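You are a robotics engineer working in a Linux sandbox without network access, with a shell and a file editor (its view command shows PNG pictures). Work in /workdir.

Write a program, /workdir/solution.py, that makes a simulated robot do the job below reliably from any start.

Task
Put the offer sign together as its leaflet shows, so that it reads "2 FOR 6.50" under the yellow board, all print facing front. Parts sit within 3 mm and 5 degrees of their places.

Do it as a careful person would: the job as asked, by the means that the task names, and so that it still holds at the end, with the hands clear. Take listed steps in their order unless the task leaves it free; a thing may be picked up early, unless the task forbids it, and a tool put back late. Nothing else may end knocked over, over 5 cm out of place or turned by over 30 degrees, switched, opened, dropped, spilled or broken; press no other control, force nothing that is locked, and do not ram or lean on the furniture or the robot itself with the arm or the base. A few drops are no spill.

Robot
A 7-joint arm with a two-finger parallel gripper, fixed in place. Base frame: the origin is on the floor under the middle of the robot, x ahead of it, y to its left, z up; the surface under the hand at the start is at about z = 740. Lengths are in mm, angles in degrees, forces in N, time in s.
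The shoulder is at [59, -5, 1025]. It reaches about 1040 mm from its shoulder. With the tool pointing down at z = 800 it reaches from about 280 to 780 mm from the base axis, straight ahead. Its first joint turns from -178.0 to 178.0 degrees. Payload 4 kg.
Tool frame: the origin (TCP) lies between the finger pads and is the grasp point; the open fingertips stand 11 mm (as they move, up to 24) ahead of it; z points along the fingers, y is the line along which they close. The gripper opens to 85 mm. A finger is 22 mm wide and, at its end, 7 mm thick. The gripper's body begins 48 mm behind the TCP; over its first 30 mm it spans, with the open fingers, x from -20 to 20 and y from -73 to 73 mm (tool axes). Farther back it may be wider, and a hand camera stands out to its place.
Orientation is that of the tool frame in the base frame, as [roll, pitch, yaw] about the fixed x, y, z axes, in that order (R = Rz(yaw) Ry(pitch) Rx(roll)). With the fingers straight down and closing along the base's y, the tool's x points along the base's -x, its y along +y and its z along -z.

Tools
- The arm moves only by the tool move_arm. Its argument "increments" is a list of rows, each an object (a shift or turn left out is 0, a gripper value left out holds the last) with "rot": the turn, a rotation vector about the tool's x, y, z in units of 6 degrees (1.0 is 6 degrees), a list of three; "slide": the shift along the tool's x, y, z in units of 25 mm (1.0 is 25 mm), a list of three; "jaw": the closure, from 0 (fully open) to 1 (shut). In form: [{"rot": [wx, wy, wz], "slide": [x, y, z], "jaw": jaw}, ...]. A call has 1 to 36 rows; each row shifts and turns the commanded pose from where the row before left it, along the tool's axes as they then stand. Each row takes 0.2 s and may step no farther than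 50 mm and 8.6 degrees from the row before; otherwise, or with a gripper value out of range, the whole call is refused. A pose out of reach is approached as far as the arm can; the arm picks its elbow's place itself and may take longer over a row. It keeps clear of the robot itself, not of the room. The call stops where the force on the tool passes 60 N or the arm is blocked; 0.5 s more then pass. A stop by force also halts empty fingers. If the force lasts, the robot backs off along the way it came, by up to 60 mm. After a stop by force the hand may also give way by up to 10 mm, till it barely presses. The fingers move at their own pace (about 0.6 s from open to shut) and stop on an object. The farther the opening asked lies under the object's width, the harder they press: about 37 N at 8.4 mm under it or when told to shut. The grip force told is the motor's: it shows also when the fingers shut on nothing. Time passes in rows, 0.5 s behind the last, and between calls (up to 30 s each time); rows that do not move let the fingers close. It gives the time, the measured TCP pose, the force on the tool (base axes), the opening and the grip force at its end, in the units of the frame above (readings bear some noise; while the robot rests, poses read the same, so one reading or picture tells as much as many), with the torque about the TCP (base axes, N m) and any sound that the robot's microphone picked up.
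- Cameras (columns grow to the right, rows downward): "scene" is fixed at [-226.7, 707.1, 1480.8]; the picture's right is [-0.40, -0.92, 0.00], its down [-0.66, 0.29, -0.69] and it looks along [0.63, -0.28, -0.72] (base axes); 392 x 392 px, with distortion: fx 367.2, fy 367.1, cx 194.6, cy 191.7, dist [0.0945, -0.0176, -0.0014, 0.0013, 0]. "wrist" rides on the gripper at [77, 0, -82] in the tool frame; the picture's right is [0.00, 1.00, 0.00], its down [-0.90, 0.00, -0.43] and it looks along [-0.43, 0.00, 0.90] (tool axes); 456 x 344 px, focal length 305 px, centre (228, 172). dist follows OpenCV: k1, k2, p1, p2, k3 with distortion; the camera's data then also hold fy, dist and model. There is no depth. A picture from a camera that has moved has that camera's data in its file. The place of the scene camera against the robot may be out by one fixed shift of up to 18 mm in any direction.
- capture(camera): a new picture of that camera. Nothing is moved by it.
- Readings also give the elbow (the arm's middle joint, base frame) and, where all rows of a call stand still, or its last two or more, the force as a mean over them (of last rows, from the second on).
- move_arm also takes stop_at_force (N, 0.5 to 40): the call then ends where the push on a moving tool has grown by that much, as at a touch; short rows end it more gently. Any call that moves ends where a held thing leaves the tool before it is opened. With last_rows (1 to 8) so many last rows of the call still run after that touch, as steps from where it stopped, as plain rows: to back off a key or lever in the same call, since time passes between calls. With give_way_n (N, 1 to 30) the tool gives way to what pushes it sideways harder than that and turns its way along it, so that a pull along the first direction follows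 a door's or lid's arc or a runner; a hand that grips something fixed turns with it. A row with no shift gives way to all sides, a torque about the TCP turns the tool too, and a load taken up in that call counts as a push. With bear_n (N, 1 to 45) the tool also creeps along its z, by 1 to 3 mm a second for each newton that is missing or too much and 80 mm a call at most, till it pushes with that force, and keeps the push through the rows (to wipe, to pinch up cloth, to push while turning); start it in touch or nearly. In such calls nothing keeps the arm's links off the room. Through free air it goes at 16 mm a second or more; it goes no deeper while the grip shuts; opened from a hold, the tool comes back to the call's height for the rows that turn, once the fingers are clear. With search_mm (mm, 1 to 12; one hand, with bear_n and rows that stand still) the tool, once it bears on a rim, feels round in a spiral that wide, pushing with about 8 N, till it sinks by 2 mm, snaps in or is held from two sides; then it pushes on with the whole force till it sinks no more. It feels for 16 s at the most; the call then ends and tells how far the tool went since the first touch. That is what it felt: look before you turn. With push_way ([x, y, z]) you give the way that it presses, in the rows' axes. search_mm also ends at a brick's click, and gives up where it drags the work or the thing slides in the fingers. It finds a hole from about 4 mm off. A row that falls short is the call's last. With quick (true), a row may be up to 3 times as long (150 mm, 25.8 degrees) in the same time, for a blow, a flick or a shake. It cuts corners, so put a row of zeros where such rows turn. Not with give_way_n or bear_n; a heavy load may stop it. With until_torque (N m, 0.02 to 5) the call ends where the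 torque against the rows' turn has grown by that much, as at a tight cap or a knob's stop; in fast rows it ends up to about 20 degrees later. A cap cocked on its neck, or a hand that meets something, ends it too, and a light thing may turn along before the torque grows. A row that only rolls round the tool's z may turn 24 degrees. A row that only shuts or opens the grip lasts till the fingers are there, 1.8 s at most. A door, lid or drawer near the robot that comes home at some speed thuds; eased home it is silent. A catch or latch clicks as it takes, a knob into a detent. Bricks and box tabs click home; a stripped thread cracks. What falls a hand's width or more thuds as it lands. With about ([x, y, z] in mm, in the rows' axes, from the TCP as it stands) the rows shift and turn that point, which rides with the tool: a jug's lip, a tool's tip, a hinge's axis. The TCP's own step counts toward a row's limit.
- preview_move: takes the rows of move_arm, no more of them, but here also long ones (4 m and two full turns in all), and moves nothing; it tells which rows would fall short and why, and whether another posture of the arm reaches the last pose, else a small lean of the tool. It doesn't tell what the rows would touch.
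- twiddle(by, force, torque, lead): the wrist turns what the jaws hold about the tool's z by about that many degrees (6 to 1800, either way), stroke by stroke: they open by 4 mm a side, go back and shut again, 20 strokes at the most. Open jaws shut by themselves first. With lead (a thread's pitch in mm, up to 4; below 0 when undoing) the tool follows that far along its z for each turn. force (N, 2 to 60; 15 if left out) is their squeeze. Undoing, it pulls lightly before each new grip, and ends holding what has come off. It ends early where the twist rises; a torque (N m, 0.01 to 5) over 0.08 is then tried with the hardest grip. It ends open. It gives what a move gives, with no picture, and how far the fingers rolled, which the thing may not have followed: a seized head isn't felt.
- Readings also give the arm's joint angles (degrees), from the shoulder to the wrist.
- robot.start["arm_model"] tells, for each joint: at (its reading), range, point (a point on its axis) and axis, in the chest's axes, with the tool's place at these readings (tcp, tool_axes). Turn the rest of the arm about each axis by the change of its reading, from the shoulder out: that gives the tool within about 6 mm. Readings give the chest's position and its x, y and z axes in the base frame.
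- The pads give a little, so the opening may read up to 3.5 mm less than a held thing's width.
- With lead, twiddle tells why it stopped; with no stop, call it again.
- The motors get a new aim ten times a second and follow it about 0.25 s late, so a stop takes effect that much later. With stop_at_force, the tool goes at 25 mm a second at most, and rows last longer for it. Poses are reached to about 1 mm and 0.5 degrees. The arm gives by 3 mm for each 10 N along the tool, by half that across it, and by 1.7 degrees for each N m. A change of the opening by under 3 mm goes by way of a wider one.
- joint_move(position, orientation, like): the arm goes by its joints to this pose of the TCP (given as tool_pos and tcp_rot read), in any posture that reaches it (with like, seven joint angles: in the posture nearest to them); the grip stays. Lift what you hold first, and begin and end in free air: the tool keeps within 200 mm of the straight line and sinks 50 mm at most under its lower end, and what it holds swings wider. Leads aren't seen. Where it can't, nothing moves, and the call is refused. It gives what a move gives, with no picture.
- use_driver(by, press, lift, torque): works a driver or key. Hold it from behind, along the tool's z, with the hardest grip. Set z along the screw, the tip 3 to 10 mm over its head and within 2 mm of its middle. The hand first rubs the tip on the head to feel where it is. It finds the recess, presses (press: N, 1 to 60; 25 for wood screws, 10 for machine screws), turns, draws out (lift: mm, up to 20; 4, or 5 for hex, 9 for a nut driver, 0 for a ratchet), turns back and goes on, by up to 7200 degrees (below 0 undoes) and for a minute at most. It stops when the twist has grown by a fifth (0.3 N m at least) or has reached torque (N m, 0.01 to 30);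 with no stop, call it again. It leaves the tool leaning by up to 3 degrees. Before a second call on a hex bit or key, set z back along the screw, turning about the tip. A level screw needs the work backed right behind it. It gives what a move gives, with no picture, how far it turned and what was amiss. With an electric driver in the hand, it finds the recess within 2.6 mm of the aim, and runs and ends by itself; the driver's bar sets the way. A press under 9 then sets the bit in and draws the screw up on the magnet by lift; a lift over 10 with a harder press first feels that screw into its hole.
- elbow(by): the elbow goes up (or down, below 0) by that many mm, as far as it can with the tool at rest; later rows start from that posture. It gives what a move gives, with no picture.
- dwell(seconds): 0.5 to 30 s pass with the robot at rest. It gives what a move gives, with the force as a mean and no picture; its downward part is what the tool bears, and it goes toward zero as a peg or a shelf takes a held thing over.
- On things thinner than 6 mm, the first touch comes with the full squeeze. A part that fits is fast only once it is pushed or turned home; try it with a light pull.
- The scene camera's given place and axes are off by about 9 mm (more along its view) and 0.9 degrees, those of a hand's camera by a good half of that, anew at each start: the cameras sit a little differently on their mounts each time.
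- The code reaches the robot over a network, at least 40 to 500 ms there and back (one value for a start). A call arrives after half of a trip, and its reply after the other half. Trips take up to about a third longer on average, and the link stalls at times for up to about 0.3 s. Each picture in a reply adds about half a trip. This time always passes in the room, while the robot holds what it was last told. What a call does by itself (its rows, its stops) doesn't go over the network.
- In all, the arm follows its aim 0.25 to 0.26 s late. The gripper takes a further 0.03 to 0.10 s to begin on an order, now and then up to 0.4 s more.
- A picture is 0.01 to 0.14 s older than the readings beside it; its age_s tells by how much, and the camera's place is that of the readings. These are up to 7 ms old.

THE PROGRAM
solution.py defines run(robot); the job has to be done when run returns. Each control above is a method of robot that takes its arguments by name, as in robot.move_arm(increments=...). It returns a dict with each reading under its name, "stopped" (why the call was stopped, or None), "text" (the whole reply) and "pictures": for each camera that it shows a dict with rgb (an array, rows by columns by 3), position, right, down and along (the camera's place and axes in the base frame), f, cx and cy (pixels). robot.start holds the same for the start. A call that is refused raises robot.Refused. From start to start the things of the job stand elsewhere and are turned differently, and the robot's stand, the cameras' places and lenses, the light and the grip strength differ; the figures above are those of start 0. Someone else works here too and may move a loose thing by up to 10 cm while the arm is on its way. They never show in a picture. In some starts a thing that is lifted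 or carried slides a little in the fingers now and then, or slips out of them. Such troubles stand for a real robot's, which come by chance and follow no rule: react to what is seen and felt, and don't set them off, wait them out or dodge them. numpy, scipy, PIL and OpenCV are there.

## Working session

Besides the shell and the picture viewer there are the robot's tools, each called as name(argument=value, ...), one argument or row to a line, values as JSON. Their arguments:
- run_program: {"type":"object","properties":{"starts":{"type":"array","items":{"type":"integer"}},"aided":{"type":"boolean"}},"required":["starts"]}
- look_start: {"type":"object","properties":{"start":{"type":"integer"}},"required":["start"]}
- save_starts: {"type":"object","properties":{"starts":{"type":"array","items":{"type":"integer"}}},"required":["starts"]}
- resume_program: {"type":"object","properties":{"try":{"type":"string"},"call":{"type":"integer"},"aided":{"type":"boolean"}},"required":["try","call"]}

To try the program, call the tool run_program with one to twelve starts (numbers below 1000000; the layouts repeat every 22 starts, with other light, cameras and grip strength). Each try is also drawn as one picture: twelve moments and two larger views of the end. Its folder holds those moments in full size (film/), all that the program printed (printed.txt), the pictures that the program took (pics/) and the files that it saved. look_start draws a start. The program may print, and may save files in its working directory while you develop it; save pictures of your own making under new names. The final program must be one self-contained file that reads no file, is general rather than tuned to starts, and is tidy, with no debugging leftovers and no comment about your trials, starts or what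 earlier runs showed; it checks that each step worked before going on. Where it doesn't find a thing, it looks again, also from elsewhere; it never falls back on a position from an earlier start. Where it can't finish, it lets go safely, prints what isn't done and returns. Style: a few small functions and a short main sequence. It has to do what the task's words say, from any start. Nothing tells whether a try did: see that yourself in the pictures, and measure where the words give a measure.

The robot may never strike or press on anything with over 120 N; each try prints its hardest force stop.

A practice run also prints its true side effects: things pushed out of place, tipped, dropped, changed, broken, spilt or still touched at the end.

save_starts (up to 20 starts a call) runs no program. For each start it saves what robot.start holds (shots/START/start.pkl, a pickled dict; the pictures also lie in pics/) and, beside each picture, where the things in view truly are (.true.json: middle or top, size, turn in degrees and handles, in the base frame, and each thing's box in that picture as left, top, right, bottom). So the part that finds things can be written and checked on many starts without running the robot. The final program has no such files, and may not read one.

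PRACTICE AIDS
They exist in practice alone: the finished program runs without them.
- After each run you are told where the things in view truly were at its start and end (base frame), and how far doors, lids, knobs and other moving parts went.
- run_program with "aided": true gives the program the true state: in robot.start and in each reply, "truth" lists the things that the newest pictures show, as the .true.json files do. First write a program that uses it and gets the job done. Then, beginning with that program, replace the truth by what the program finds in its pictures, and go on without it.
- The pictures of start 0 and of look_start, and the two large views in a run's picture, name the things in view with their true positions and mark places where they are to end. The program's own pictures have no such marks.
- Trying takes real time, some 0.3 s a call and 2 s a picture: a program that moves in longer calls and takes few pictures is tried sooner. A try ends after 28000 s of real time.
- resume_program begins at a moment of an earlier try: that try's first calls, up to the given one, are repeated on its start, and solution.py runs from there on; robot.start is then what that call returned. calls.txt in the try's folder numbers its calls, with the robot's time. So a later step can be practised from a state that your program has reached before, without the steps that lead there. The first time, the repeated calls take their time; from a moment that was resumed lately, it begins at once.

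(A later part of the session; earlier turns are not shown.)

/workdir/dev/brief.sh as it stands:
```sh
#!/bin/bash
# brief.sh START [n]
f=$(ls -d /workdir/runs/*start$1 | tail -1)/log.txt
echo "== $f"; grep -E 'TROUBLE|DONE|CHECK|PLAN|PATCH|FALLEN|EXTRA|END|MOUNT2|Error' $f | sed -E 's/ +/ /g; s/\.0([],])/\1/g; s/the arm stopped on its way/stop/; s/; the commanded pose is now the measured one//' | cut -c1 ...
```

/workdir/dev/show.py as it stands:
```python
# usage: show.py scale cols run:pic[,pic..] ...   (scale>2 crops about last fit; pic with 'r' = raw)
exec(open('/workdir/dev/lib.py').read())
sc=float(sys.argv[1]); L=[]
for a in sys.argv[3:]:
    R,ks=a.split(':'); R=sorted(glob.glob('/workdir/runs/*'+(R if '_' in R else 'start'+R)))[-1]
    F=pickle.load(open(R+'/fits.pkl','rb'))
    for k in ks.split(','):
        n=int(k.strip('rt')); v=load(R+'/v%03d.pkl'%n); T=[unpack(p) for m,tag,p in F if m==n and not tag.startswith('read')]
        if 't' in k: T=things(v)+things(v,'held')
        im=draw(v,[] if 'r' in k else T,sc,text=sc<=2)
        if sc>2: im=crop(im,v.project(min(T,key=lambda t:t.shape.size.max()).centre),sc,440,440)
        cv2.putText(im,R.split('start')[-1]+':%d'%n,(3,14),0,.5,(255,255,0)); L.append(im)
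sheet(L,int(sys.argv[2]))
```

run_program(
  starts=[206,207,208,209,210,211],
)

```text
start 206: the program ran to its end; ended at 53 s after 48 calls; force stops 0; side effects: none; picture: runs/019_start206/film.png
truly, at the start (base frame, mm): sign foot middle [329.0, 315.0, 771.0], turned 140.0 degrees; figure two block middle [523.0, 87.0, 765.0], turned -165.0 degrees; word block middle [195.0, 530.0, 765.0], turned -166.0 degrees; figure six block middle [205.0, 262.0, 765.0], turned 161.0 degrees; figure five block middle [368.0, 609.0, 765.0], turned -134.0 degrees; figure zero block middle [125.0, 476.0, 765.0], turned 34.0 degrees; end piece middle [397.0, 372.0, 765.0], turned -82.0 degrees; grooved post middle [563.0, 270.0, 798.0], turned -166.0 degrees; grooved post middle [575.0, 219.0, 798.0], turned -166.0 degrees; offer board middle [407.0, 478.0, 785.0], turned -45.0 degrees; pen carton middle [559.0, 28.0, 749.0], turned 44.0 degrees; figure three block middle [482.0, 210.0, 765.0], turned -40.0 degrees; brown mailer left inner wall middle [654.0, -24.0, 741.0], turned to 0.0 degrees (shut 90.0, open 0.0); brown mailer left wall top middle [677.0, -47.0, 741.0], turned to 0.0 degrees (shut 90.0, open 0.0); index tab carton middle [672.0, 134.0, 749.0], turned 49.0 degrees; post holder middle [569.0, 244.0, 755.0], turned -76.0 degrees
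truly, at the end (base frame, mm): sign foot middle [329.0, 315.0, 771.0], turned 140.0 degrees; figure two block middle [523.0, 87.0, 765.0], turned -165.0 degrees; word block middle [195.0, 530.0, 765.0], turned -166.0 degrees; figure six block middle [205.0, 262.0, 765.0], turned 161.0 degrees; figure five block middle [368.0, 609.0, 765.0], turned -134.0 degrees; figure zero block middle [125.0, 476.0, 765.0], turned 34.0 degrees; end piece middle [397.0, 372.0, 765.0], turned -82.0 degrees; grooved post middle [563.0, 270.0, 798.0], turned -166.0 degrees; grooved post middle [575.0, 219.0, 798.0], turned -166.0 degrees; offer board middle [407.0, 478.0, 785.0], turned -45.0 degrees; pen carton middle [559.0, 28.0, 749.0], turned 44.0 degrees; brown mailer left inner wall middle [654.0, -24.0, 741.0], turned to 0.0 degrees (shut 90.0, open 0.0); brown mailer left wall top middle [677.0, -47.0, 741.0], turned to 0.0 degrees (shut 90.0, open 0.0); brown mailer left front ear middle [650.0, -137.0, 741.0], turned to -0.0 degrees (shut 90.0, open 0.0); figure three block middle [482.0, 210.0, 765.0], turned -40.0 degrees; brown mailer left outer wall middle [701.0, -71.0, 741.0], turned to -0.0 degrees (shut 90.0, open 0.0)
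truly, parts that move: brown mailer left inner wall turns from 90 (shut) to 0 (open) degrees: 0 at the start, 0 to 0 on the way, 0 at the end; brown mailer left wall top turns from 90 (shut) to 0 (open) degrees: 0 at the start, 0 to 0 on the way, 0 at the end; brown mailer left front ear turns from 90 (shut) to 0 (open) degrees: -0 at the start, -0 to -0 on the way, -0 at the end; brown mailer left outer wall turns from 90 (shut) to 0 (open) degrees: -0 at the start, -0 to -0 on the way, -0 at the end
Not set in: 2, FOR, 6., 5, 0, end piece, left post, right post, board. Reason: the arm stopped on its way (out of reach).
The hand is not clear: the arm stopped on its way (out of reach).

start 207: the program ran to its end; ended at 1581 s after 668 calls; force stops 0; side effects: none; picture: runs/019_start207/film.png
truly, at the start (base frame, mm): sign foot middle [394.0, 401.0, 771.0], turned -44.0 degrees; figure two block middle [363.0, 270.0, 765.0], turned 57.0 degrees; word block middle [489.0, 122.0, 765.0], turned 94.0 degrees; figure six block middle [667.0, 292.0, 765.0], turned -143.0 degrees; figure five block middle [108.0, 606.0, 765.0], turned 114.0 degrees; figure zero block middle [475.0, 540.0, 765.0], turned -42.0 degrees; end piece middle [259.0, 414.0, 765.0], turned -112.0 degrees; grooved post middle [607.0, 419.0, 798.0], turned -130.0 degrees; grooved post middle [647.0, 385.0, 798.0], turned -130.0 degrees; offer board middle [416.0, 511.0, 785.0], turned -41.0 degrees; figure three block middle [518.0, 245.0, 765.0], turned -40.0 degrees; pen carton middle [594.0, 64.0, 749.0], turned 44.0 degrees; index tab carton middle [707.0, 170.0, 749.0], turned 49.0 degrees; post holder middle [627.0, 402.0, 755.0], turned -40.0 degrees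; brown mailer left inner wall middle [689.0, 12.0, 741.0], turned to 0.0 degrees (shut 90.0, open 0.0); brown mailer left wall top middle [713.0, -12.0, 741.0], turned to 0.0 degrees (shut 90.0, open 0.0)
truly, at the end (base frame, mm): sign foot middle [394.0, 401.0, 771.0], turned -44.0 degrees; figure two block middle [330.0, 462.0, 777.0], turned -44.0 degrees; word block middle [363.0, 431.0, 777.0], turned -44.0 degrees; figure six block middle [401.0, 395.0, 777.0], turned -44.0 degrees; figure five block middle [429.0, 368.0, 777.0], turned -43.0 degrees; figure zero block middle [454.0, 344.0, 777.0], turned -44.0 degrees; end piece middle [476.0, 322.0, 777.0], turned -44.0 degrees; grooved post middle [343.0, 450.0, 809.0], turned -135.0 degrees; grooved post middle [536.0, 204.0, 747.0], turned -83.0 degrees; offer board middle [416.0, 511.0, 785.0], turned -41.0 degrees; brown mailer left front ear middle [685.0, -102.0, 741.0], turned to -0.0 degrees (shut 90.0, open 0.0); pen carton middle [594.0, 64.0, 749.0], turned 44.0 degrees; brown mailer left inner wall middle [689.0, 12.0, 741.0], turned to 0.0 degrees (shut 90.0, open 0.0); brown mailer left wall top middle [713.0, -12.0, 741.0], turned to 0.0 degrees (shut 90.0, open 0.0); brown mailer left outer wall middle [736.0, -36.0, 741.0], turned to -0.0 degrees (shut 90.0, open 0.0)
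truly, parts that move: brown mailer left inner wall turns from 90 (shut) to 0 (open) degrees: 0 at the start, 0 to 0 on the way, 0 at the end; brown mailer left wall top turns from 90 (shut) to 0 (open) degrees: 0 at the start, 0 to 0 on the way, 0 at the end; brown mailer left front ear turns from 90 (shut) to 0 (open) degrees: -0 at the start, -0 to -0 on the way, -0 at the end; brown mailer front wall turns from 90 (shut) to 0 (open) degrees: 0 at the start, 0 to 0 on the way, 0 at the end; brown mailer left outer wall turns from 90 (shut) to 0 (open) degrees: -0 at the start, -0 to -0 on the way, -0 at the end; brown mailer left lid wing turns from 90 (shut) to 0 (open) degrees: 0 at the start, 0 to 0 on the way, 0 at the end
EXC RuntimeError('too many calls')

start 208: the program ran to its end; ended at 1537 s after 576 calls; force stops 0; side effects: sign eight tipped; sign eight was pushed out of place; picture: runs/019_start208/film.png
truly, at the start (base frame, mm): sign foot middle [286.0, 481.0, 771.0], turned -43.0 degrees; figure two block middle [371.0, 244.0, 765.0], turned 164.0 degrees; word block middle [153.0, 662.0, 765.0], turned -130.0 degrees; figure six block middle [489.0, 232.0, 765.0], turned 79.0 degrees; figure five block middle [156.0, 396.0, 765.0], turned -39.0 degrees; figure zero block middle [281.0, 659.0, 765.0], turned -156.0 degrees; end piece middle [249.0, 777.0, 765.0], turned -176.0 degrees; grooved post middle [532.0, 515.0, 798.0], turned -153.0 degrees; grooved post middle [556.0, 469.0, 798.0], turned -153.0 degrees; offer board middle [376.0, 524.0, 785.0], turned -40.0 degrees; pen carton middle [523.0, 134.0, 749.0], turned 44.0 degrees; figure three block middle [447.0, 316.0, 765.0], turned -40.0 degrees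; index tab carton middle [636.0, 240.0, 749.0], turned 49.0 degrees; brown mailer left inner wall middle [618.0, 82.0, 741.0], turned to 0.0 degrees (shut 90.0, open 0.0); brown mailer left wall top middle [642.0, 59.0, 741.0], turned to 0.0 degrees (shut 90.0, open 0.0); brown mailer left outer wall middle [666.0, 35.0, 741.0], turned to -0.0 degrees (shut 90.0, open 0.0)
truly, at the end (base frame, mm): sign foot middle [286.0, 481.0, 771.0], turned -43.0 degrees; figure two block middle [220.0, 540.0, 777.0], turned -42.0 degrees; word block middle [254.0, 509.0, 777.0], turned -42.0 degrees; figure six block middle [293.0, 474.0, 777.0], turned -42.0 degrees; figure five block middle [322.0, 448.0, 777.0], turned -42.0 degrees; figure zero block middle [347.0, 425.0, 777.0], turned -42.0 degrees; end piece middle [370.0, 404.0, 777.0], turned -42.0 degrees; grooved post middle [373.0, 401.0, 824.0], turned 138.0 degrees; grooved post middle [198.0, 561.0, 824.0], turned -43.0 degrees; offer board middle [286.0, 481.0, 853.0], turned -43.0 degrees; card holder middle [378.0, 526.0, 751.0], turned -40.0 degrees; figure three block middle [447.0, 316.0, 765.0], turned -40.0 degrees; post holder middle [546.0, 493.0, 755.0], turned -62.0 degrees; sign leaflet middle [563.0, 731.0, 873.0], turned -40.0 degrees
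truly, parts that move: brown mailer left inner wall turns from 90 (shut) to 0 (open) degrees: 0 at the start, 0 to 0 on the way, 0 at the end; brown mailer left wall top turns from 90 (shut) to 0 (open) degrees: 0 at the start, 0 to 0 on the way, 0 at the end; brown mailer left outer wall turns from 90 (shut) to 0 (open) degrees: -0 at the start, -0 to -0 on the way, -0 at the end; brown mailer left back ear turns from 90 (shut) to 0 (open) degrees: 0 at the start, 0 to 0 on the way, 0 at the end; brown mailer left front ear turns from 90 (shut) to 0 (open) degrees: -0 at the start, -0 to -0 on the way, -0 at the end

start 209: the program ran to its end; ended at 895 s after 330 calls; force stops 0; side effects: none; picture: runs/019_start209/film.png
truly, at the start (base frame, mm): sign foot middle [233.0, 514.0, 771.0], turned -35.0 degrees; figure two block middle [232.0, 637.0, 765.0], turned 138.0 degrees; word block middle [137.0, 420.0, 765.0], turned -132.0 degrees; figure six block middle [254.0, 335.0, 765.0], turned -113.0 degrees; figure five block middle [162.0, 719.0, 765.0], turned -21.0 degrees; figure zero block middle [90.0, 667.0, 765.0], turned 154.0 degrees; end piece middle [38.0, 629.0, 765.0], turned 156.0 degrees; grooved post middle [464.0, 481.0, 798.0], turned -104.0 degrees; grooved post middle [514.0, 468.0, 798.0], turned -104.0 degrees; offer board middle [311.0, 665.0, 785.0], turned -45.0 degrees; figure three block middle [412.0, 352.0, 765.0], turned -40.0 degrees; pen carton middle [488.0, 170.0, 749.0], turned 44.0 degrees; index tab carton middle [601.0, 276.0, 749.0], turned 49.0 degrees; brown mailer left inner wall middle [583.0, 118.0, 741.0], turned to 0.0 degrees (shut 90.0, open 0.0); post holder middle [489.0, 474.0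, 755.0], turned -14.0 degrees; brown mailer left wall top middle [606.0, 94.0, 741.0], turned to 0.0 degrees (shut 90.0, open 0.0)
truly, at the end (base frame, mm): sign foot middle [233.0, 514.0, 771.0], turned -35.0 degrees; figure two block middle [257.0, 638.0, 761.0], turned -44.0 degrees; word block middle [137.0, 420.0, 765.0], turned -132.0 degrees; figure six block middle [254.0, 335.0, 765.0], turned -113.0 degrees; figure five block middle [162.0, 719.0, 765.0], turned -21.0 degrees; figure zero block middle [90.0, 667.0, 765.0], turned 154.0 degrees; end piece middle [38.0, 629.0, 765.0], turned 156.0 degrees; grooved post middle [464.0, 481.0, 798.0], turned -104.0 degrees; grooved post middle [514.0, 468.0, 798.0], turned -104.0 degrees; offer board middle [311.0, 665.0, 785.0], turned -45.0 degrees; figure eight block middle [87.0, 500.0, 765.0], turned -50.0 degrees; figure three block middle [412.0, 352.0, 765.0], turned -40.0 degrees; card holder middle [310.0, 664.0, 751.0], turned -45.0 degrees
truly, parts that move: brown mailer left inner wall turns from 90 (shut) to 0 (open) degrees: 0 at the start, 0 to 0 on the way, 0 at the end; brown mailer left wall top turns from 90 (shut) to 0 (open) degrees: 0 at the start, 0 to 0 on the way, 0 at the end; brown mailer left back ear turns from 90 (shut) to 0 (open) degrees: 0 at the start, 0 to 0 on the way, 0 at the end; brown mailer left outer wall turns from 90 (shut) to 0 (open) degrees: -0 at the start, -0 to -0 on the way, -0 at the end; brown mailer left front ear turns from 90 (shut) to 0 (open) degrees: -0 at the start, -0 to -0 on the way, -0 at the end
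EXC RuntimeError('too many calls')

start 210: the program ran to its end; ended at 2022 s after 722 calls; force stops 0; side effects: none; picture: runs/019_start210/film.png
truly, at the start (base frame, mm): sign foot middle [315.0, 533.0, 771.0], turned -46.0 degrees; figure two block middle [270.0, 414.0, 765.0], turned 79.0 degrees; word block middle [120.0, 688.0, 765.0], turned 140.0 degrees; figure six block middle [605.0, 388.0, 765.0], turned -132.0 degrees; figure five block middle [46.0, 678.0, 765.0], turned -21.0 degrees; figure zero block middle [73.0, 555.0, 765.0], turned 0.0 degrees; end piece middle [238.0, 698.0, 765.0], turned 51.0 degrees; grooved post middle [518.0, 489.0, 798.0], turned -142.0 degrees; grooved post middle [550.0, 448.0, 798.0], turned -142.0 degrees; offer board middle [384.0, 629.0, 785.0], turned -59.0 degrees; figure three block middle [483.0, 352.0, 765.0], turned -40.0 degrees; figure eight block middle [158.0, 500.0, 765.0], turned -50.0 degrees; post holder middle [534.0, 468.0, 755.0], turned -52.0 degrees; card holder middle [383.0, 629.0, 751.0], turned -59.0 degrees
truly, at the end (base frame, mm): sign foot middle [315.0, 533.0, 771.0], turned -46.0 degrees; figure two block middle [254.0, 596.0, 777.0], turned -46.0 degrees; word block middle [286.0, 563.0, 777.0], turned -46.0 degrees; figure six block middle [322.0, 526.0, 777.0], turned -46.0 degrees; figure five block middle [349.0, 498.0, 777.0], turned -46.0 degrees; figure zero block middle [373.0, 473.0, 777.0], turned -46.0 degrees; end piece middle [394.0, 451.0, 777.0], turned -46.0 degrees; grooved post middle [233.0, 619.0, 825.0], turned -46.0 degrees; grooved post middle [398.0, 448.0, 825.0], turned 134.0 degrees; offer board middle [319.0, 531.0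, 877.0], turned -45.0 degrees; figure three block middle [483.0, 352.0, 765.0], turned -40.0 degrees; post holder middle [534.0, 463.0, 755.0], turned -53.0 degrees; card holder middle [383.0, 629.0, 751.0], turned -59.0 degrees; sign leaflet middle [537.0, 743.0, 873.0], turned -51.0 degrees
truly, parts that move: brown mailer left wall top turns from 90 (shut) to 0 (open) degrees: 0 at the start, 0 to 0 on the way, 0 at the end; brown mailer left inner wall turns from 90 (shut) to 0 (open) degrees: 0 at the start, 0 to 0 on the way, 0 at the end; brown mailer left outer wall turns from 90 (shut) to 0 (open) degrees: -0 at the start, -0 to -0 on the way, -0 at the end; brown mailer left front ear turns from 90 (shut) to 0 (open) degrees: -0 at the start, -0 to -0 on the way, -0 at the end; brown mailer left back ear turns from 90 (shut) to 0 (open) degrees: 0 at the start, 0 to 0 on the way, 0 at the end; brown mailer left lid wing turns from 90 (shut) to 0 (open) degrees: 0 at the start, 0 to 0 on the way, 0 at the end; brown mailer front wall turns from 90 (shut) to 0 (open) degrees: 0 at the start, 0 to 0 on the way, 0 at the end
Not set in: board. Reason: the foot is not where it was.

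start 211: the program ran to its end; ended at 170 s after 81 calls; force stops 0; side effects: none; picture: runs/019_start211/film.png
truly, at the start (base frame, mm): sign foot middle [237.0, 522.0, 771.0], turned -65.0 degrees; figure two block middle [325.0, 346.0, 765.0], turned -23.0 degrees; word block middle [222.0, 325.0, 765.0], turned 44.0 degrees; figure six block middle [444.0, 266.0, 765.0], turned 150.0 degrees; figure five block middle [118.0, 658.0, 765.0], turned -11.0 degrees; figure zero block middle [123.0, 829.0, 765.0], turned 126.0 degrees; end piece middle [59.0, 758.0, 765.0], turned -132.0 degrees; grooved post middle [477.0, 503.0, 798.0], turned -125.0 degrees; grooved post middle [520.0, 473.0, 798.0], turned -125.0 degrees; offer board middle [301.0, 653.0, 785.0], turned -42.0 degrees; figure eight block middle [87.0, 500.0, 765.0], turned -50.0 degrees
truly, at the end (base frame, mm): sign foot middle [237.0, 522.0, 771.0], turned -65.0 degrees; figure two block middle [325.0, 346.0, 765.0], turned -23.0 degrees; word block middle [222.0, 325.0, 765.0], turned 44.0 degrees; figure six block middle [444.0, 266.0, 765.0], turned 150.0 degrees; figure five block middle [118.0, 658.0, 765.0], turned -11.0 degrees; figure zero block middle [123.0, 829.0, 765.0], turned 126.0 degrees; end piece middle [59.0, 758.0, 765.0], turned -132.0 degrees; grooved post middle [477.0, 503.0, 798.0], turned -125.0 degrees; grooved post middle [520.0, 473.0, 798.0], turned -125.0 degrees; offer board middle [301.0, 653.0, 785.0], turned -42.0 degrees; figure eight block middle [87.0, 500.0, 765.0], turned -50.0 degrees
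truly, parts that move: brown mailer left inner wall turns from 90 (shut) to 0 (open) degrees: 0 at the start, 0 to 0 on the way, 0 at the end; brown mailer left wall top turns from 90 (shut) to 0 (open) degrees: 0 at the start, 0 to 0 on the way, 0 at the end; brown mailer left back ear turns from 90 (shut) to 0 (open) degrees: 0 at the start, 0 to 0 on the way, 0 at the end; brown mailer left outer wall turns from 90 (shut) to 0 (open) degrees: -0 at the start, -0 to -0 on the way, -0 at the end
Not set in: 2, FOR, 6., 5, 0, end piece, left post, right post, board. Reason: the arm stopped on its way (out of reach).
The hand is not clear: the arm stopped on its way (out of reach).
```

```bash
cd /workdir; head -14 runs/019_start206/log.txt | cut -c1-250; echo; grep -n -B12 -m2 TROUBLE runs/019_start211/log.txt | cut -c1-220; sed -n 1,8p runs/019_start206/calls.txt | cut -c1-300
```

```text
DROPS ['2', 'left post', 'board']
  move True {'stop_at_force': 15} err [-0.   0.1  0. ] [-0.  0.  0.] F [0.2, -0.1, -0.2] Tq [0.03, 0.01, 0.0] w 85.3  call 2
  elbow [  45.   18.   59.   89.  -16.   81. -165.] 
  move False {} err [-150.5  -45.8   -3.7] [  21.7   -9.8 -131.7] F [-0.4, -0.3, -0.7] Tq [-0.03, 0.02, 0.02] w 85.3  call 4
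TROUBLE the arm stopped on its way (out of reach) call 4
  move True {'stop_at_force': 15} err [-0.8 -0.8  0.3] [-0.1  0.2  0. ] F [0.3, -0.1, -0.2] Tq [0.0, 0.03, 0.02] w 85.3  call 6
  elbow [  42.   60.  124.   84.  -65.  117. -175.] 
  move False {} err [-152.2  -60.3   -4.4] [  22.2   -9.1 -133.1] F [0.0, -0.7, 0.1] Tq [0.0, 0.01, 0.0] w 85.3  call 8
TROUBLE the arm stopped on its way (out of reach) call 8
  move True {'stop_at_force': 15} err [ 0.  -0.   0.1] [-0. -0. -0.] F [0.6, 0.6, 0.5] Tq [-0.01, 0.0, -0.04] w 85.3  call 10
  elbow [  42.   60.  124.   84.  -65.  117. -176.] 
  move False {} err [-149.2  -12.3   -1.6] [  20.8  -11.  -127.4] F [-0.7, 0.5, -0.4] Tq [0.0, -0.05, -0.01] w 85.3  call 12
TROUBLE the arm stopped on its way (out of reach) call 12
  move True {'stop_at_force': 15} err [-0.   0.  -0.1] [-0. -0. -0.] F [0.0, 0.4, -0.1] Tq [0.0, -0.02, -0.01] w 85.3  call 14

12-  [pic 9 call 21 t=37] q [ 88.  26. -55.  70.  29.  68. -19.]
13-SURVEY foot [231. 527.] 115 0.68; stand [298. 660.] 139 0.54; leaflet [514. 730.] -46 0.00; rack [496. 493.] 145 0.61; post [517. 478.] 55 0.00; post [475. 508.] 55 0.00; block44 [ 77. 501.] -51 0.79; block34 [321. 34
14-  elbow [ 88.  26. -55.  70.  29.  68. -19.] 
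15-  [pic 10 call 24 t=75] q [  64.   34.   -6.   80.    2.   65. -133.]
16-  [pic 11 call 26 t=80] q [ 56.  46. -27.  62.  18.  78. -53.]
17-  [pic 12 call 28 t=84] q [ 56.  50. -46.  63.  35.  82.  22.]
18-  elbow [72. 43. -6. 64.  6. 76. 39.] 
19-  [pic 13 call 31 t=92] q [ 59.  37. -29.  80.  20.  67. 117.]
20-MOUNT [ 2.1 -0.2 10. ] [-0.4  0.2  0.2] score 0.46 foot [231.5 533.4 740. ] [  0.    0.  -65.3]
21-  elbow [ 63.  36. -21.  80.  16.  66. 121.] 
22-  [pic 14 call 34 t=97] q [77. 56. -9. 48. 10. 77. 78.]
23-  [pic 15 call 36 t=104] q [ 87.  56.  26.  50. -24.  78. -84.]
24:TROUBLE the pictures of the foot do not agree call 36
25-  move True {'stop_at_force': 15} err [-0.7 -0.2  1. ] [-0.   0.1 -0. ] F [-0.2, 0.4, -0.3] Tq [-0.02, 0.01, 0.02] w 85.0  call 38
26-  [pic 16 call 40 t=115] q [ 40.  19.  26.  71. -13.  65.   9.]
27-  [pic 17 call 42 t=118] q [50. 19. 23. 71. -8. 85.  7.]
28-  [pic 18 call 44 t=121] q [60. 19. 20. 70. -9. 65.  7.]
29-  [pic 19 call 46 t=125] q [68. 18. 14. 71. -5. 84.  5.]
30-  [pic 20 call 48 t=128] q [77. 18. 10. 71. -5. 65.  4.]
31-  [pic 21 call 50 t=131] q [85. 18.  4. 71. -1. 84.  2.]
32-  [pic 22 call 52 t=135] q [94. 18.  1. 72. -2. 64.  2.]
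33-  move False {} err [ 89.  118.9 -18.5] [-3.3 19.2 11.2] F [-0.4, 0.1, -0.3] Tq [0.0, -0.03, -0.01] w 85.0  call 53
34:TROUBLE the arm stopped on its way (out of reach) call 53
1 1.2 s move_arm
2 2.3 s move_arm
3 4.3 s elbow
4 6.7 s move_arm
5 7.9 s move_arm
6 9.0 s move_arm
7 10.0 s elbow
8 10.9 s move_arm
```

```bash
cd /workdir; dev/brief.sh 207 100 | awk '/DONE end/{p=1} p' | head -32; dev/brief.sh 209 12; dev/brief.sh 210 100 | awk '/DONE end/{p=1} p' | head -32; dev/brief.sh 208 100 | grep -v DONE
```

```text
DONE end piece
 PLAN post [606.6 418.5 746. ] [ -0.4 -0.1 -131.2] w14 c1.2 -> insert joint 0
TROUBLE stop (INJECTED the held thing left the tool) call 348
 CHECK left post absent
 PATCHES near [303. 485. 876.] [[208, 265, 791], [218, 845, 791], [183, 785, 815], [328, 845, 815]]
 FALLEN post 0.20 pics [97, 98, 99, 100] [185.18 268.38 762.47] up [0.46 0.55 0.7 ]
 FALLEN post 0.26 pics [101, 102, 103, 104] [242.09 819.44 756.03] up [ 0.14 -0.67 -0.73]
 FALLEN post 0.18 pics [105, 106, 107, 108] [176.2 822.05 796.31] up [-0.58 0.8 0.15]
 PLAN post [646.9 384.5 746. ] [ -0.4 -0. -131. ] w14 c1.1 -> insert joint 0
TROUBLE the post does not enter its joint call 479
 PLAN post [ 95.6 615.1 1062.1] [ 15. 14.3 -92.8] w14 c0.0 -> insert joint 0
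TROUBLE the post does not enter its joint call 570
 PLAN post [ 200.6 594. 1059.2] [ 15.7 12.6 -103.3] w14 c0.0 -> insert joint 0
TROUBLE the post does not enter its joint call 660
 EXTRA move_arm 662 {'heard': 'thud'}
TROUBLE stop (stopped in row 19: the held thing left the tool) call 662
 if _S['calls'] - _S.get('done', 0) > 330: raise RuntimeError('too many calls')
RuntimeError: too many calls
END cpu 211 pics 171 calls 669
== /workdir/runs/019_start209/log.txt
MOUNT2 [ 2.7 -3.6 -7.3] [ 0.1 0. -0.2]
 PATCHES near [233. 513. 771.] [[233, 633, 767]]
 FALLEN block34 0.67 pics [33, 34, 35, 36] [232.21 636.7 765.87] up [ 0. 0.01 -1. ]
 PLAN 2 [230.4 638.6 740.9] [ -0. -0.5 137.9] w22 c1.0 -> insert joint 0
TROUBLE stop (INJECTED the held thing left the tool) call 94
 CHECK 2 absent
 PATCHES near [178. 583. 856.] [[258, 633, 751]]
 FALLEN block34 0.39 pics [49, 50, 51, 52] [256.59 637.84 762.49] up [-0. -0.83 0.56]
TROUBLE the part "2" is not to be found call 144
 CHECK 2 absent
 PATCHES near [178. 583. 856.] [[253, 633, 759]]
 FALLEN block34 0.29 pics [70, 71, 72, 73] [253.4 633.25 766.83] up [0.04 0.53 0.85]
DONE end piece
 PLAN post [518.9 487.6 746. ] [ -0.1 -0.3 -145.1] w14 c1.3 -> insert joint 0
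 CHECK left post 0.74 [-0. 0.1 0.4] [ 0.2 -0.1 -0. ]
DONE left post
 PLAN post [551.8 446. 746. ] [ -0.5 -0. -143.2] w14 c1.0 -> insert joint 180
TROUBLE stop (INJECTED the held thing left the tool) call 366
 CHECK right post absent
 PATCHES near [475. 445. 879.] [[465, 455, 751], [675, 260, 759], [590, 200, 767], [660, 565, 791], [505, 135, 759]]
 FALLEN post 0.54 pics [106, 107, 108, 109] [459.62 471.41 750.2 ] up [0.92 0.39 0.04]
 FALLEN post 0.80 pics [112, 113, 114, 115] [114.66 655.91 747.64] up [ 1. -0.02 -0. ]
 PLAN post [ 69.4 629.2 747.7] [-110. -29.1 -109.5] w14 c1.3 -> set_aside [121.5 603. 747. ] [ 23.5 -87.8 23.5]
 FALLEN post 0.82 pics [118, 119, 120, 121] [ 76.16 577.68 747.51] up [ 1. 0.02 -0. ]
 PLAN post [121.5 604.1 747.6] [ 24.5 -87.5 22.9] w14 c3.0 -> insert joint 180
 CHECK right post 0.81 [ 0.7 0.3 -0.3] [-0. 0.1 -0.1]
DONE right post
 PLAN board [385. 629.1 746. ] [ -0.6 0.3 -58.9] w3 c1.1 -> insert joint 0
TROUBLE stop (INJECTED the held thing left the tool) call 488
 CHECK board absent
 PATCHES near [232. 549. 947.] [[202, 484, 743]]
 FALLEN board 0.88 pics [139, 140, 141, 142] [182.86 506.1 742.06] up [ 0. -1. -0.01]
 PLAN board [215.1 528. 741.7] [ 81.7 -43.4 -43.5] w78 c3.7 -> set_aside [533. 470.4 771.5] [86.5 29.2 29.2]
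TROUBLE the fingers missed the board call 531
 CHECK board absent
 PATCHES near [232. 549. 947.] [[197, 484, 743]]
 FALLEN board 0.85 pics [155, 156, 157, 158] [179.24 505.82 742.21] up [-0. 1. -0.01]
 PLAN board [211.8 527.3 741.9] [ 81.5 -43.9 -44.1] w78 c3.7 -> set_aside [533. 470.2 771.5] [86.5 29.2 29.2]
 FALLEN board 0.80 pics [161, 162, 163, 164] [556.65 437.97 776.6 ] up [-0.16 0.99 0. ]
 PLAN board [533. 468.9 776.4] [83.1 35.8 22.2] w3 c7.2 -> insert joint 0
 CHECK board absent
 CHECK board absent
 PATCHES near [317. 534. 873.] [[217, 459, 743]]
 FALLEN board 0.19 pics [171, 172, 173, 174] [157.13 499.16 677.26] up [ 0.93 -0.34 -0.15]
== /workdir/runs/019_start208/log.txt
MOUNT2 [-2.4 -1.2 -5.4] [-0. -0.4 -0.5]
 PLAN 2 [368.2 243.1 740. ] [ 0. 0. 163.8] w22 c1.0 -> insert joint 0
 CHECK 2 0.67 [-0.3 -0.3 0.5] [-0. -0.2 -0.3]
 PLAN FOR [152.6 659.9 740. ] [ -0. -0. -129.5] w22 c1.0 -> insert joint 0
 CHECK FOR 0.69 [0.1 0. 0.6] [ 1.2 -0.3 -0. ]
 PLAN 6. [489.4 234.3 740. ] [ 0. 0. 79.6] w22 c1.0 -> insert joint 0
 CHECK 6. 0.64 [0.7 0.1 0.7] [ 1.7 -0.2 -0.1]
 PLAN 5 [158.6 394.8 740. ] [ 0. 0. -38.3] w22 c1.0 -> insert joint 0
 CHECK 5 0.54 [-1. -0.2 1.4] [0.4 0.3 0.4]
 PLAN 0 [279.9 657.7 740. ] [ -0. -0. -155.4] w22 c1.8 -> insert joint 0
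 CHECK 0 0.56 [-1.2 -0.5 1.2] [0.3 0. 0.4]
 PLAN end piece [248. 776.3 740. ] [ -0. -0. -175.4] w33 c2.1 -> set_aside [197.9 367.8 740. ] [ -0. -0. -150.]
TROUBLE stop (INJECTED the held thing left the tool) call 198
 CHECK end piece absent
 PATCHES near [225. 560. 851.] [[255, 640, 751], [115, 340, 759], [-15, 465, 807], [-15, 340, 743], [145, 200, 743]]
 FALLEN end piece 0.62 pics [64, 65, 66, 67] [257.45 640.78 751.93] up [ 0.01 1. -0. ]
 PLAN end piece [238. 656.7 752. ] [82.1 44.1 44.5] w33 c1.3 -> set_aside [179.9 383.9 751. ] [80.9 46.7 46.7]
 FALLEN end piece 0.60 pics [70, 71, 72, 73] [199.71 367.52 751.71] up [ 0.01 1. -0. ]
 PLAN end piece [179.4 382.4 751.8] [81.3 46.5 46.8] w33 c3.6 -> set_aside [200.2 371.7 740. ] [ 0. 0. 90.]
 PLAN end piece [198.6 371.3 740. ] [ 0. 0. 89.3] w22 c1.0 -> insert joint 0
 CHECK end piece 0.70 [-0.1 0. 0.3] [-0.4 -0.3 0.4]
 PLAN post [556.7 469.2 746. ] [ -0.5 -0.1 -153.2] w14 c1.2 -> insert joint 0
TROUBLE stop (INJECTED the held thing left the tool) call 309
 CHECK left post absent
 PATCHES near [465. 491. 918.] [[455, 511, 751], [430, 556, 751], [640, 226, 759], [565, 181, 743], [695, 556, 799]]
 FALLEN post 0.73 pics [94, 95, 96, 97] [448.43 524.22 747.77] up [1. 0.01 0. ]
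 PLAN post [473.8 478.3 747.8] [-47.2 -80.9 -48. ] w14 c2.5 -> set_aside [496.9 420.9 747. ] [ 90.7 -52.4 90.7]
 FALLEN post 0.49 pics [100, 101, 102, 103] [520.19 374.6 750.98] up [0.86 0.51 0.02]
 FALLEN post 0.71 pics [106, 107, 108, 109] [217.91 359.53 747.89] up [ 1. -0.02 -0. ]
 PLAN post [172.7 332.9 748. ] [-110.1 -29. -109.4] w14 c2.8 -> insert joint 0
 CHECK left post 0.65 [-0.4 -0. 0.7] [ 0.1 -0.2 -1.3]
 PLAN post [533.2 515.9 746. ] [ 0.1 -0.4 -152.2] w14 c1.1 -> insert joint 180
 CHECK right post 0.79 [-0.3 0. 1. ] [-0.3 -0. 0.1]
 PLAN board [384.7 521. 746. ] [ -0.2 0.1 -40.5] w3 c1.0 -> insert joint 0
TROUBLE stop (INJECTED the held thing left the tool) call 467
 CHECK board absent
 PATCHES near [200. 491. 935.] [[195, 451, 743]]
 FALLEN board 0.88 pics [134, 135, 136, 137] [184.16 459.89 742.32] up [ 0. -1. 0.01]
 FALLEN board 0.82 pics [140, 141, 142, 143] [531.54 483.36 772.5 ] up [-0. -1. -0.01]
 PLAN board [566. 501.5 772.3] [ 80. -48.2 -48.6] w78 c2.3 -> set_aside [543.1 496.9 771.5] [88. 22.1 22.1]
 FALLEN board 0.84 pics [146, 147, 148, 149] [561.98 462.45 772.48] up [-0.01 1. -0. ]
 PLAN board [543.3 496.7 772.4] [88. 22.1 22.7] w3 c7.3 -> insert joint 0
 CHECK board 0.83 [0.9 0.1 1.2] [ 0.2 -0.2 -0.1]
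END cpu 287 pics 153 calls 576
```

```bash
cd /workdir; grep SURVEY runs/019_start208/log.txt | grep -o 'block44[^;]*;' ; awk '/STEP end/{p=1} /DONE left/{p=0} p' runs/019_start208/log.txt | grep -E 'pic|PLAN|PICKED|False|SURVEY' | cut -c1-130 | awk 'NR>12' | sed -E 's/ +/ /g' | grep -vE 'pic (8[3-9]|9[0-1]) '
```

```text
block44 [492. 227.] 80 0.82;
block44 [129. 459.] -48 0.81;
block44 [489. 232.] 80 0.81;
block44 [120. 466.] -49 0.81;
block44 [119. 466.] -50 0.81;
 [pic 60 call 219 t=530] q [87. 17. -2. 72. 1. 83. -0.]
 [pic 61 call 221 t=532] q [ 92. 18. -13. 71. 6. 64. -4.]
SURVEY foot [285. 481.] -42 0.79; stand [377. 526.] 140 0.67; leaflet [554. 729.] -41 0.00; rack [543. 492.] 117 0.71; post [555. 
 [pic 62 call 223 t=566] q [ 58. 31. -24. 114. 62. 47. 156.]
 [pic 63 call 226 t=577] q [ 81. 40. 40. 86. -19. 62. -82.]
 [pic 64 call 229 t=582] q [ 75. 49. 18. 66. -27. 61. -113.]
 [pic 65 call 231 t=587] q [ 73. 65. 7. 34. -4. 78. -41.]
 [pic 66 call 233 t=590] q [ 73. 66. -10. 33. 6. 78. 40.]
 [pic 67 call 235 t=594] q [ 65. 59. -28. 53. 20. 75. 122.]
 FALLEN end piece 0.62 pics [64, 65, 66, 67] [257.45 640.78 751.93] up [ 0.01 1. -0. ]
 PLAN end piece [238. 656.7 752. ] [82.1 44.1 44.5] w33 c1.3 -> set_aside [179.9 383.9 751. ] [80.9 46.7 46.7]
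 [pic 68 call 238 t=628] q [ 68. 62. -14. 46. 13. 73. 69.]
 PICKED end piece grasp [-2.6 17. 26. ] [ 69.3 69.3 -69.3] skew [-0. 0. 0.] [-0. 0. 0.] w 33.3 36.3
 [pic 69 call 243 t=641] q [ 60. 34. -14. 114. 14. 34. 67.]
 move False {'step': 2, 'stop_at_force': 3} err [-1. -0.8 -4.4] [ 0.2 0.1 -0.1] F [-0.5, 0.0, 0.4] Tq [0.01, -0.01, 0.0] w 32.8
 [pic 70 call 249 t=658] q [ 100. 31. 48. 118. -27. 45. -102.]
 [pic 71 call 252 t=663] q [ 70. 30. 7. 108. -1. 39. -40.]
 [pic 72 call 254 t=667] q [ 56. 32. -24. 107. 15. 40. 28.]
 [pic 73 call 256 t=671] q [ 38. 36. -51. 116. 32. 47. 98.]
 FALLEN end piece 0.60 pics [70, 71, 72, 73] [199.71 367.52 751.71] up [ 0.01 1. -0. ]
 PLAN end piece [179.4 382.4 751.8] [81.3 46.5 46.8] w33 c3.6 -> set_aside [200.2 371.7 740. ] [ 0. 0. 90.]
 [pic 74 call 260 t=694] q [ 25. 48. -9. 108. -40. 56. 150.]
 PICKED end piece grasp [-2.6 15.6 41.6] [100.8 100.8 -41.8] skew [0. 0. 0.] [-0. -0. 0.] w 32.5 37.3
 [pic 75 call 265 t=709] q [105. 42. 2. 120. 60. 51. 23.]
 move False {'step': 2, 'stop_at_force': 3} err [-2.9 0.1 -4.4] [ 0.3 -0.2 0.1] F [-1.1, -0.5, 0.6] Tq [0.02, 0.01, -0.01] w 32
 [pic 76 call 271 t=727] q [ 78. 27. 18. 112. -6. 41. -77.]
 PLAN end piece [198.6 371.3 740. ] [ 0. 0. 89.3] w22 c1.0 -> insert joint 0
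 [pic 77 call 274 t=733] q [ 93. 31. 33. 114. -25. 42. -135.]
 PICKED end piece grasp [-0. -0. 43.8] [ 0. 180. 0.] skew [0. 0. 0.] [ 0. 0. -0.] w 22.1 36.8
 [pic 78 call 281 t=751] q [ 32. 42. -33. 88. 25. 58. 65.]
 move False {'step': 1.2, 'stop_at_force': 8} err [-0.2 0.5 -6.3] [ 0. -0.1 0.3] F [0.2, -0.7, 0.3] Tq [-0.02, 0.0, -0.02] w 2
 [pic 79 call 292 t=778] q [ 55. 32. -29. 114. 64. 50. 153.]
 [pic 80 call 296 t=790] q [ 84. 42. 46. 86. -24. 64. -78.]
 [pic 81 call 300 t=801] q [ 39. 57. -32. 36. 28. 89. 139.]
 PLAN post [556.7 469.2 746. ] [ -0.5 -0.1 -153.2] w14 c1.2 -> insert joint 0
 [pic 82 call 304 t=813] q [ 48. 63. 22. 30. -19. 90. -11.]
 PICKED post grasp [-0. -0. 99.] [ 0. 180. 0.] skew [0. 0. 0.] [ 0. 0. -0.] w 13.9 36.9
 move False {} err [-244.4 127.5 -44. ] [ 0.1 -0.4 81.6] F [-0.6, -0.7, 0.2] Tq [0.0, -0.05, 0.03] w 0.0 INJECTED the held thin
SURVEY foot [285. 481.] -42 0.79; stand [375. 523.] 140 0.66; leaflet [554. 729.] -42 0.00; rack [544. 493.] -62 0.78; post [532. 
 [pic 92 call 333 t=882] q [ 55. 44. -46. 75. 28. 76. 127.]
 [pic 93 call 336 t=886] q [ 52. 61. -25. 34. -5. 103. 147.]
 [pic 94 call 339 t=896] q [ 69. 54. 49. 65. -35. 78. -108.]
 [pic 95 call 342 t=902] q [ 49. 60. -3. 33. 1. 89. -43.]
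 [pic 96 call 344 t=906] q [ 52. 64. -16. 31. 12. 82. 38.]
 [pic 97 call 346 t=910] q [ 41. 53. -35. 62. 25. 74. 116.]
 FALLEN post 0.73 pics [94, 95, 96, 97] [448.43 524.22 747.77] up [1. 0.01 0. ]
 PLAN post [473.8 478.3 747.8] [-47.2 -80.9 -48. ] w14 c2.5 -> set_aside [496.9 420.9 747. ] [ 90.7 -52.4 90.7]
 [pic 98 call 350 t=948] q [66. 72. 14. 25. -0. 91. 59.]
 PICKED post grasp [22.2 -0. 87. ] [ -0. -105. -0.] skew [ 0. -0. 0.] [ 0. -0. 0.] w 14.0 36.4
 [pic 99 call 356 t=965] q [ 46. 56. 36. 73. -49. 69. -59.]
 move False {'step': 2, 'stop_at_force': 3} err [-1.8 1.6 -4.7] [-0. -0. 0.3] F [0.0, -1.0, -0.3] Tq [0.0, 0.0, 0.03] w 14.0 
 [pic 100 call 363 t=979] q [ 57. 47. 43. 78. -28. 69. -109.]
 [pic 101 call 366 t=985] q [ 33. 53. -6. 54. 8. 70. -45.]
 [pic 102 call 368 t=990] q [ 42. 64. -18. 30. 23. 98. 34.]
 [pic 103 call 370 t=993] q [ 20. 50. -46. 76. 31. 70. 108.]
 FALLEN post 0.49 pics [100, 101, 102, 103] [520.19 374.6 750.98] up [0.86 0.51 0.02]
 [pic 104 call 374 t=1014] q [35. 67. -2. 35. 1. 94. 83.]
 PICKED post grasp [23. -0. 81.] [ 127.3 -0. -127.3] skew [ 0. -3.1 0.4] [-15. -0. 0.] w 14.4 36.5
 [pic 105 call 379 t=1027] q [ 48. 37. -22. 110. 21. 38. 126.]
 [pic 106 call 386 t=1048] q [101. 29. 57. 119. -26. 50. -97.]
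 [pic 107 call 389 t=1053] q [ 60. 29. -1. 103. 5. 45. -43.]
 [pic 108 call 391 t=1057] q [ 51. 32. -30. 103. 18. 46. 23.]
 [pic 109 call 394 t=1062] q [ 38. 29. -48. 117. 23. 48. 103.]
 FALLEN post 0.71 pics [106, 107, 108, 109] [217.91 359.53 747.89] up [ 1. -0.02 -0. ]
 PLAN post [172.7 332.9 748. ] [-110.1 -29. -109.4] w14 c2.8 -> insert joint 0
 [pic 110 call 398 t=1080] q [ 38. 58. -30. 72. 9. 81. 146.]
 PICKED post grasp [23.4 0. 94.5] [155.9 -0. -90. ] skew [ 0. -0. 0.] [ 0. -0. 0.] w 14.0 36.6
 [pic 111 call 405 t=1101] q [ 55. 47. 15. 94. -75. 77. -40.]
 move False {'step': 1.2, 'stop_at_force': 4} err [-10.1 0.5 -7.1] [ 0.1 -0.1 -0.1] F [0.7, -1.4, 0.5] Tq [-0.01, -0.04, 0.0] 
 [pic 112 call 411 t=1111] q [ 54. 47. 14. 93. -74. 77. -42.]
 move False {'step': 1.2, 'stop_at_force': 8} err [-5.8 -0.1 -2.7] [-0.1 -0.4 -0.1] F [-0.2, 0.6, 0.8] Tq [0.12, 0.06, -0.01] w 1
 [pic 113 call 422 t=1139] q [ 71. 37. -13. 76. 5. 71. 144.]
 [pic 114 call 424 t=1142] q [ 54. 59. -16. 36. -12. 102. 150.]
```

```bash
cd /workdir; python3 dev/show.py 1 4 209:49,50,51,52,30,31,32,33 207:95,96,110,112 210:167,168,169,170
```

```text
(no output)
```

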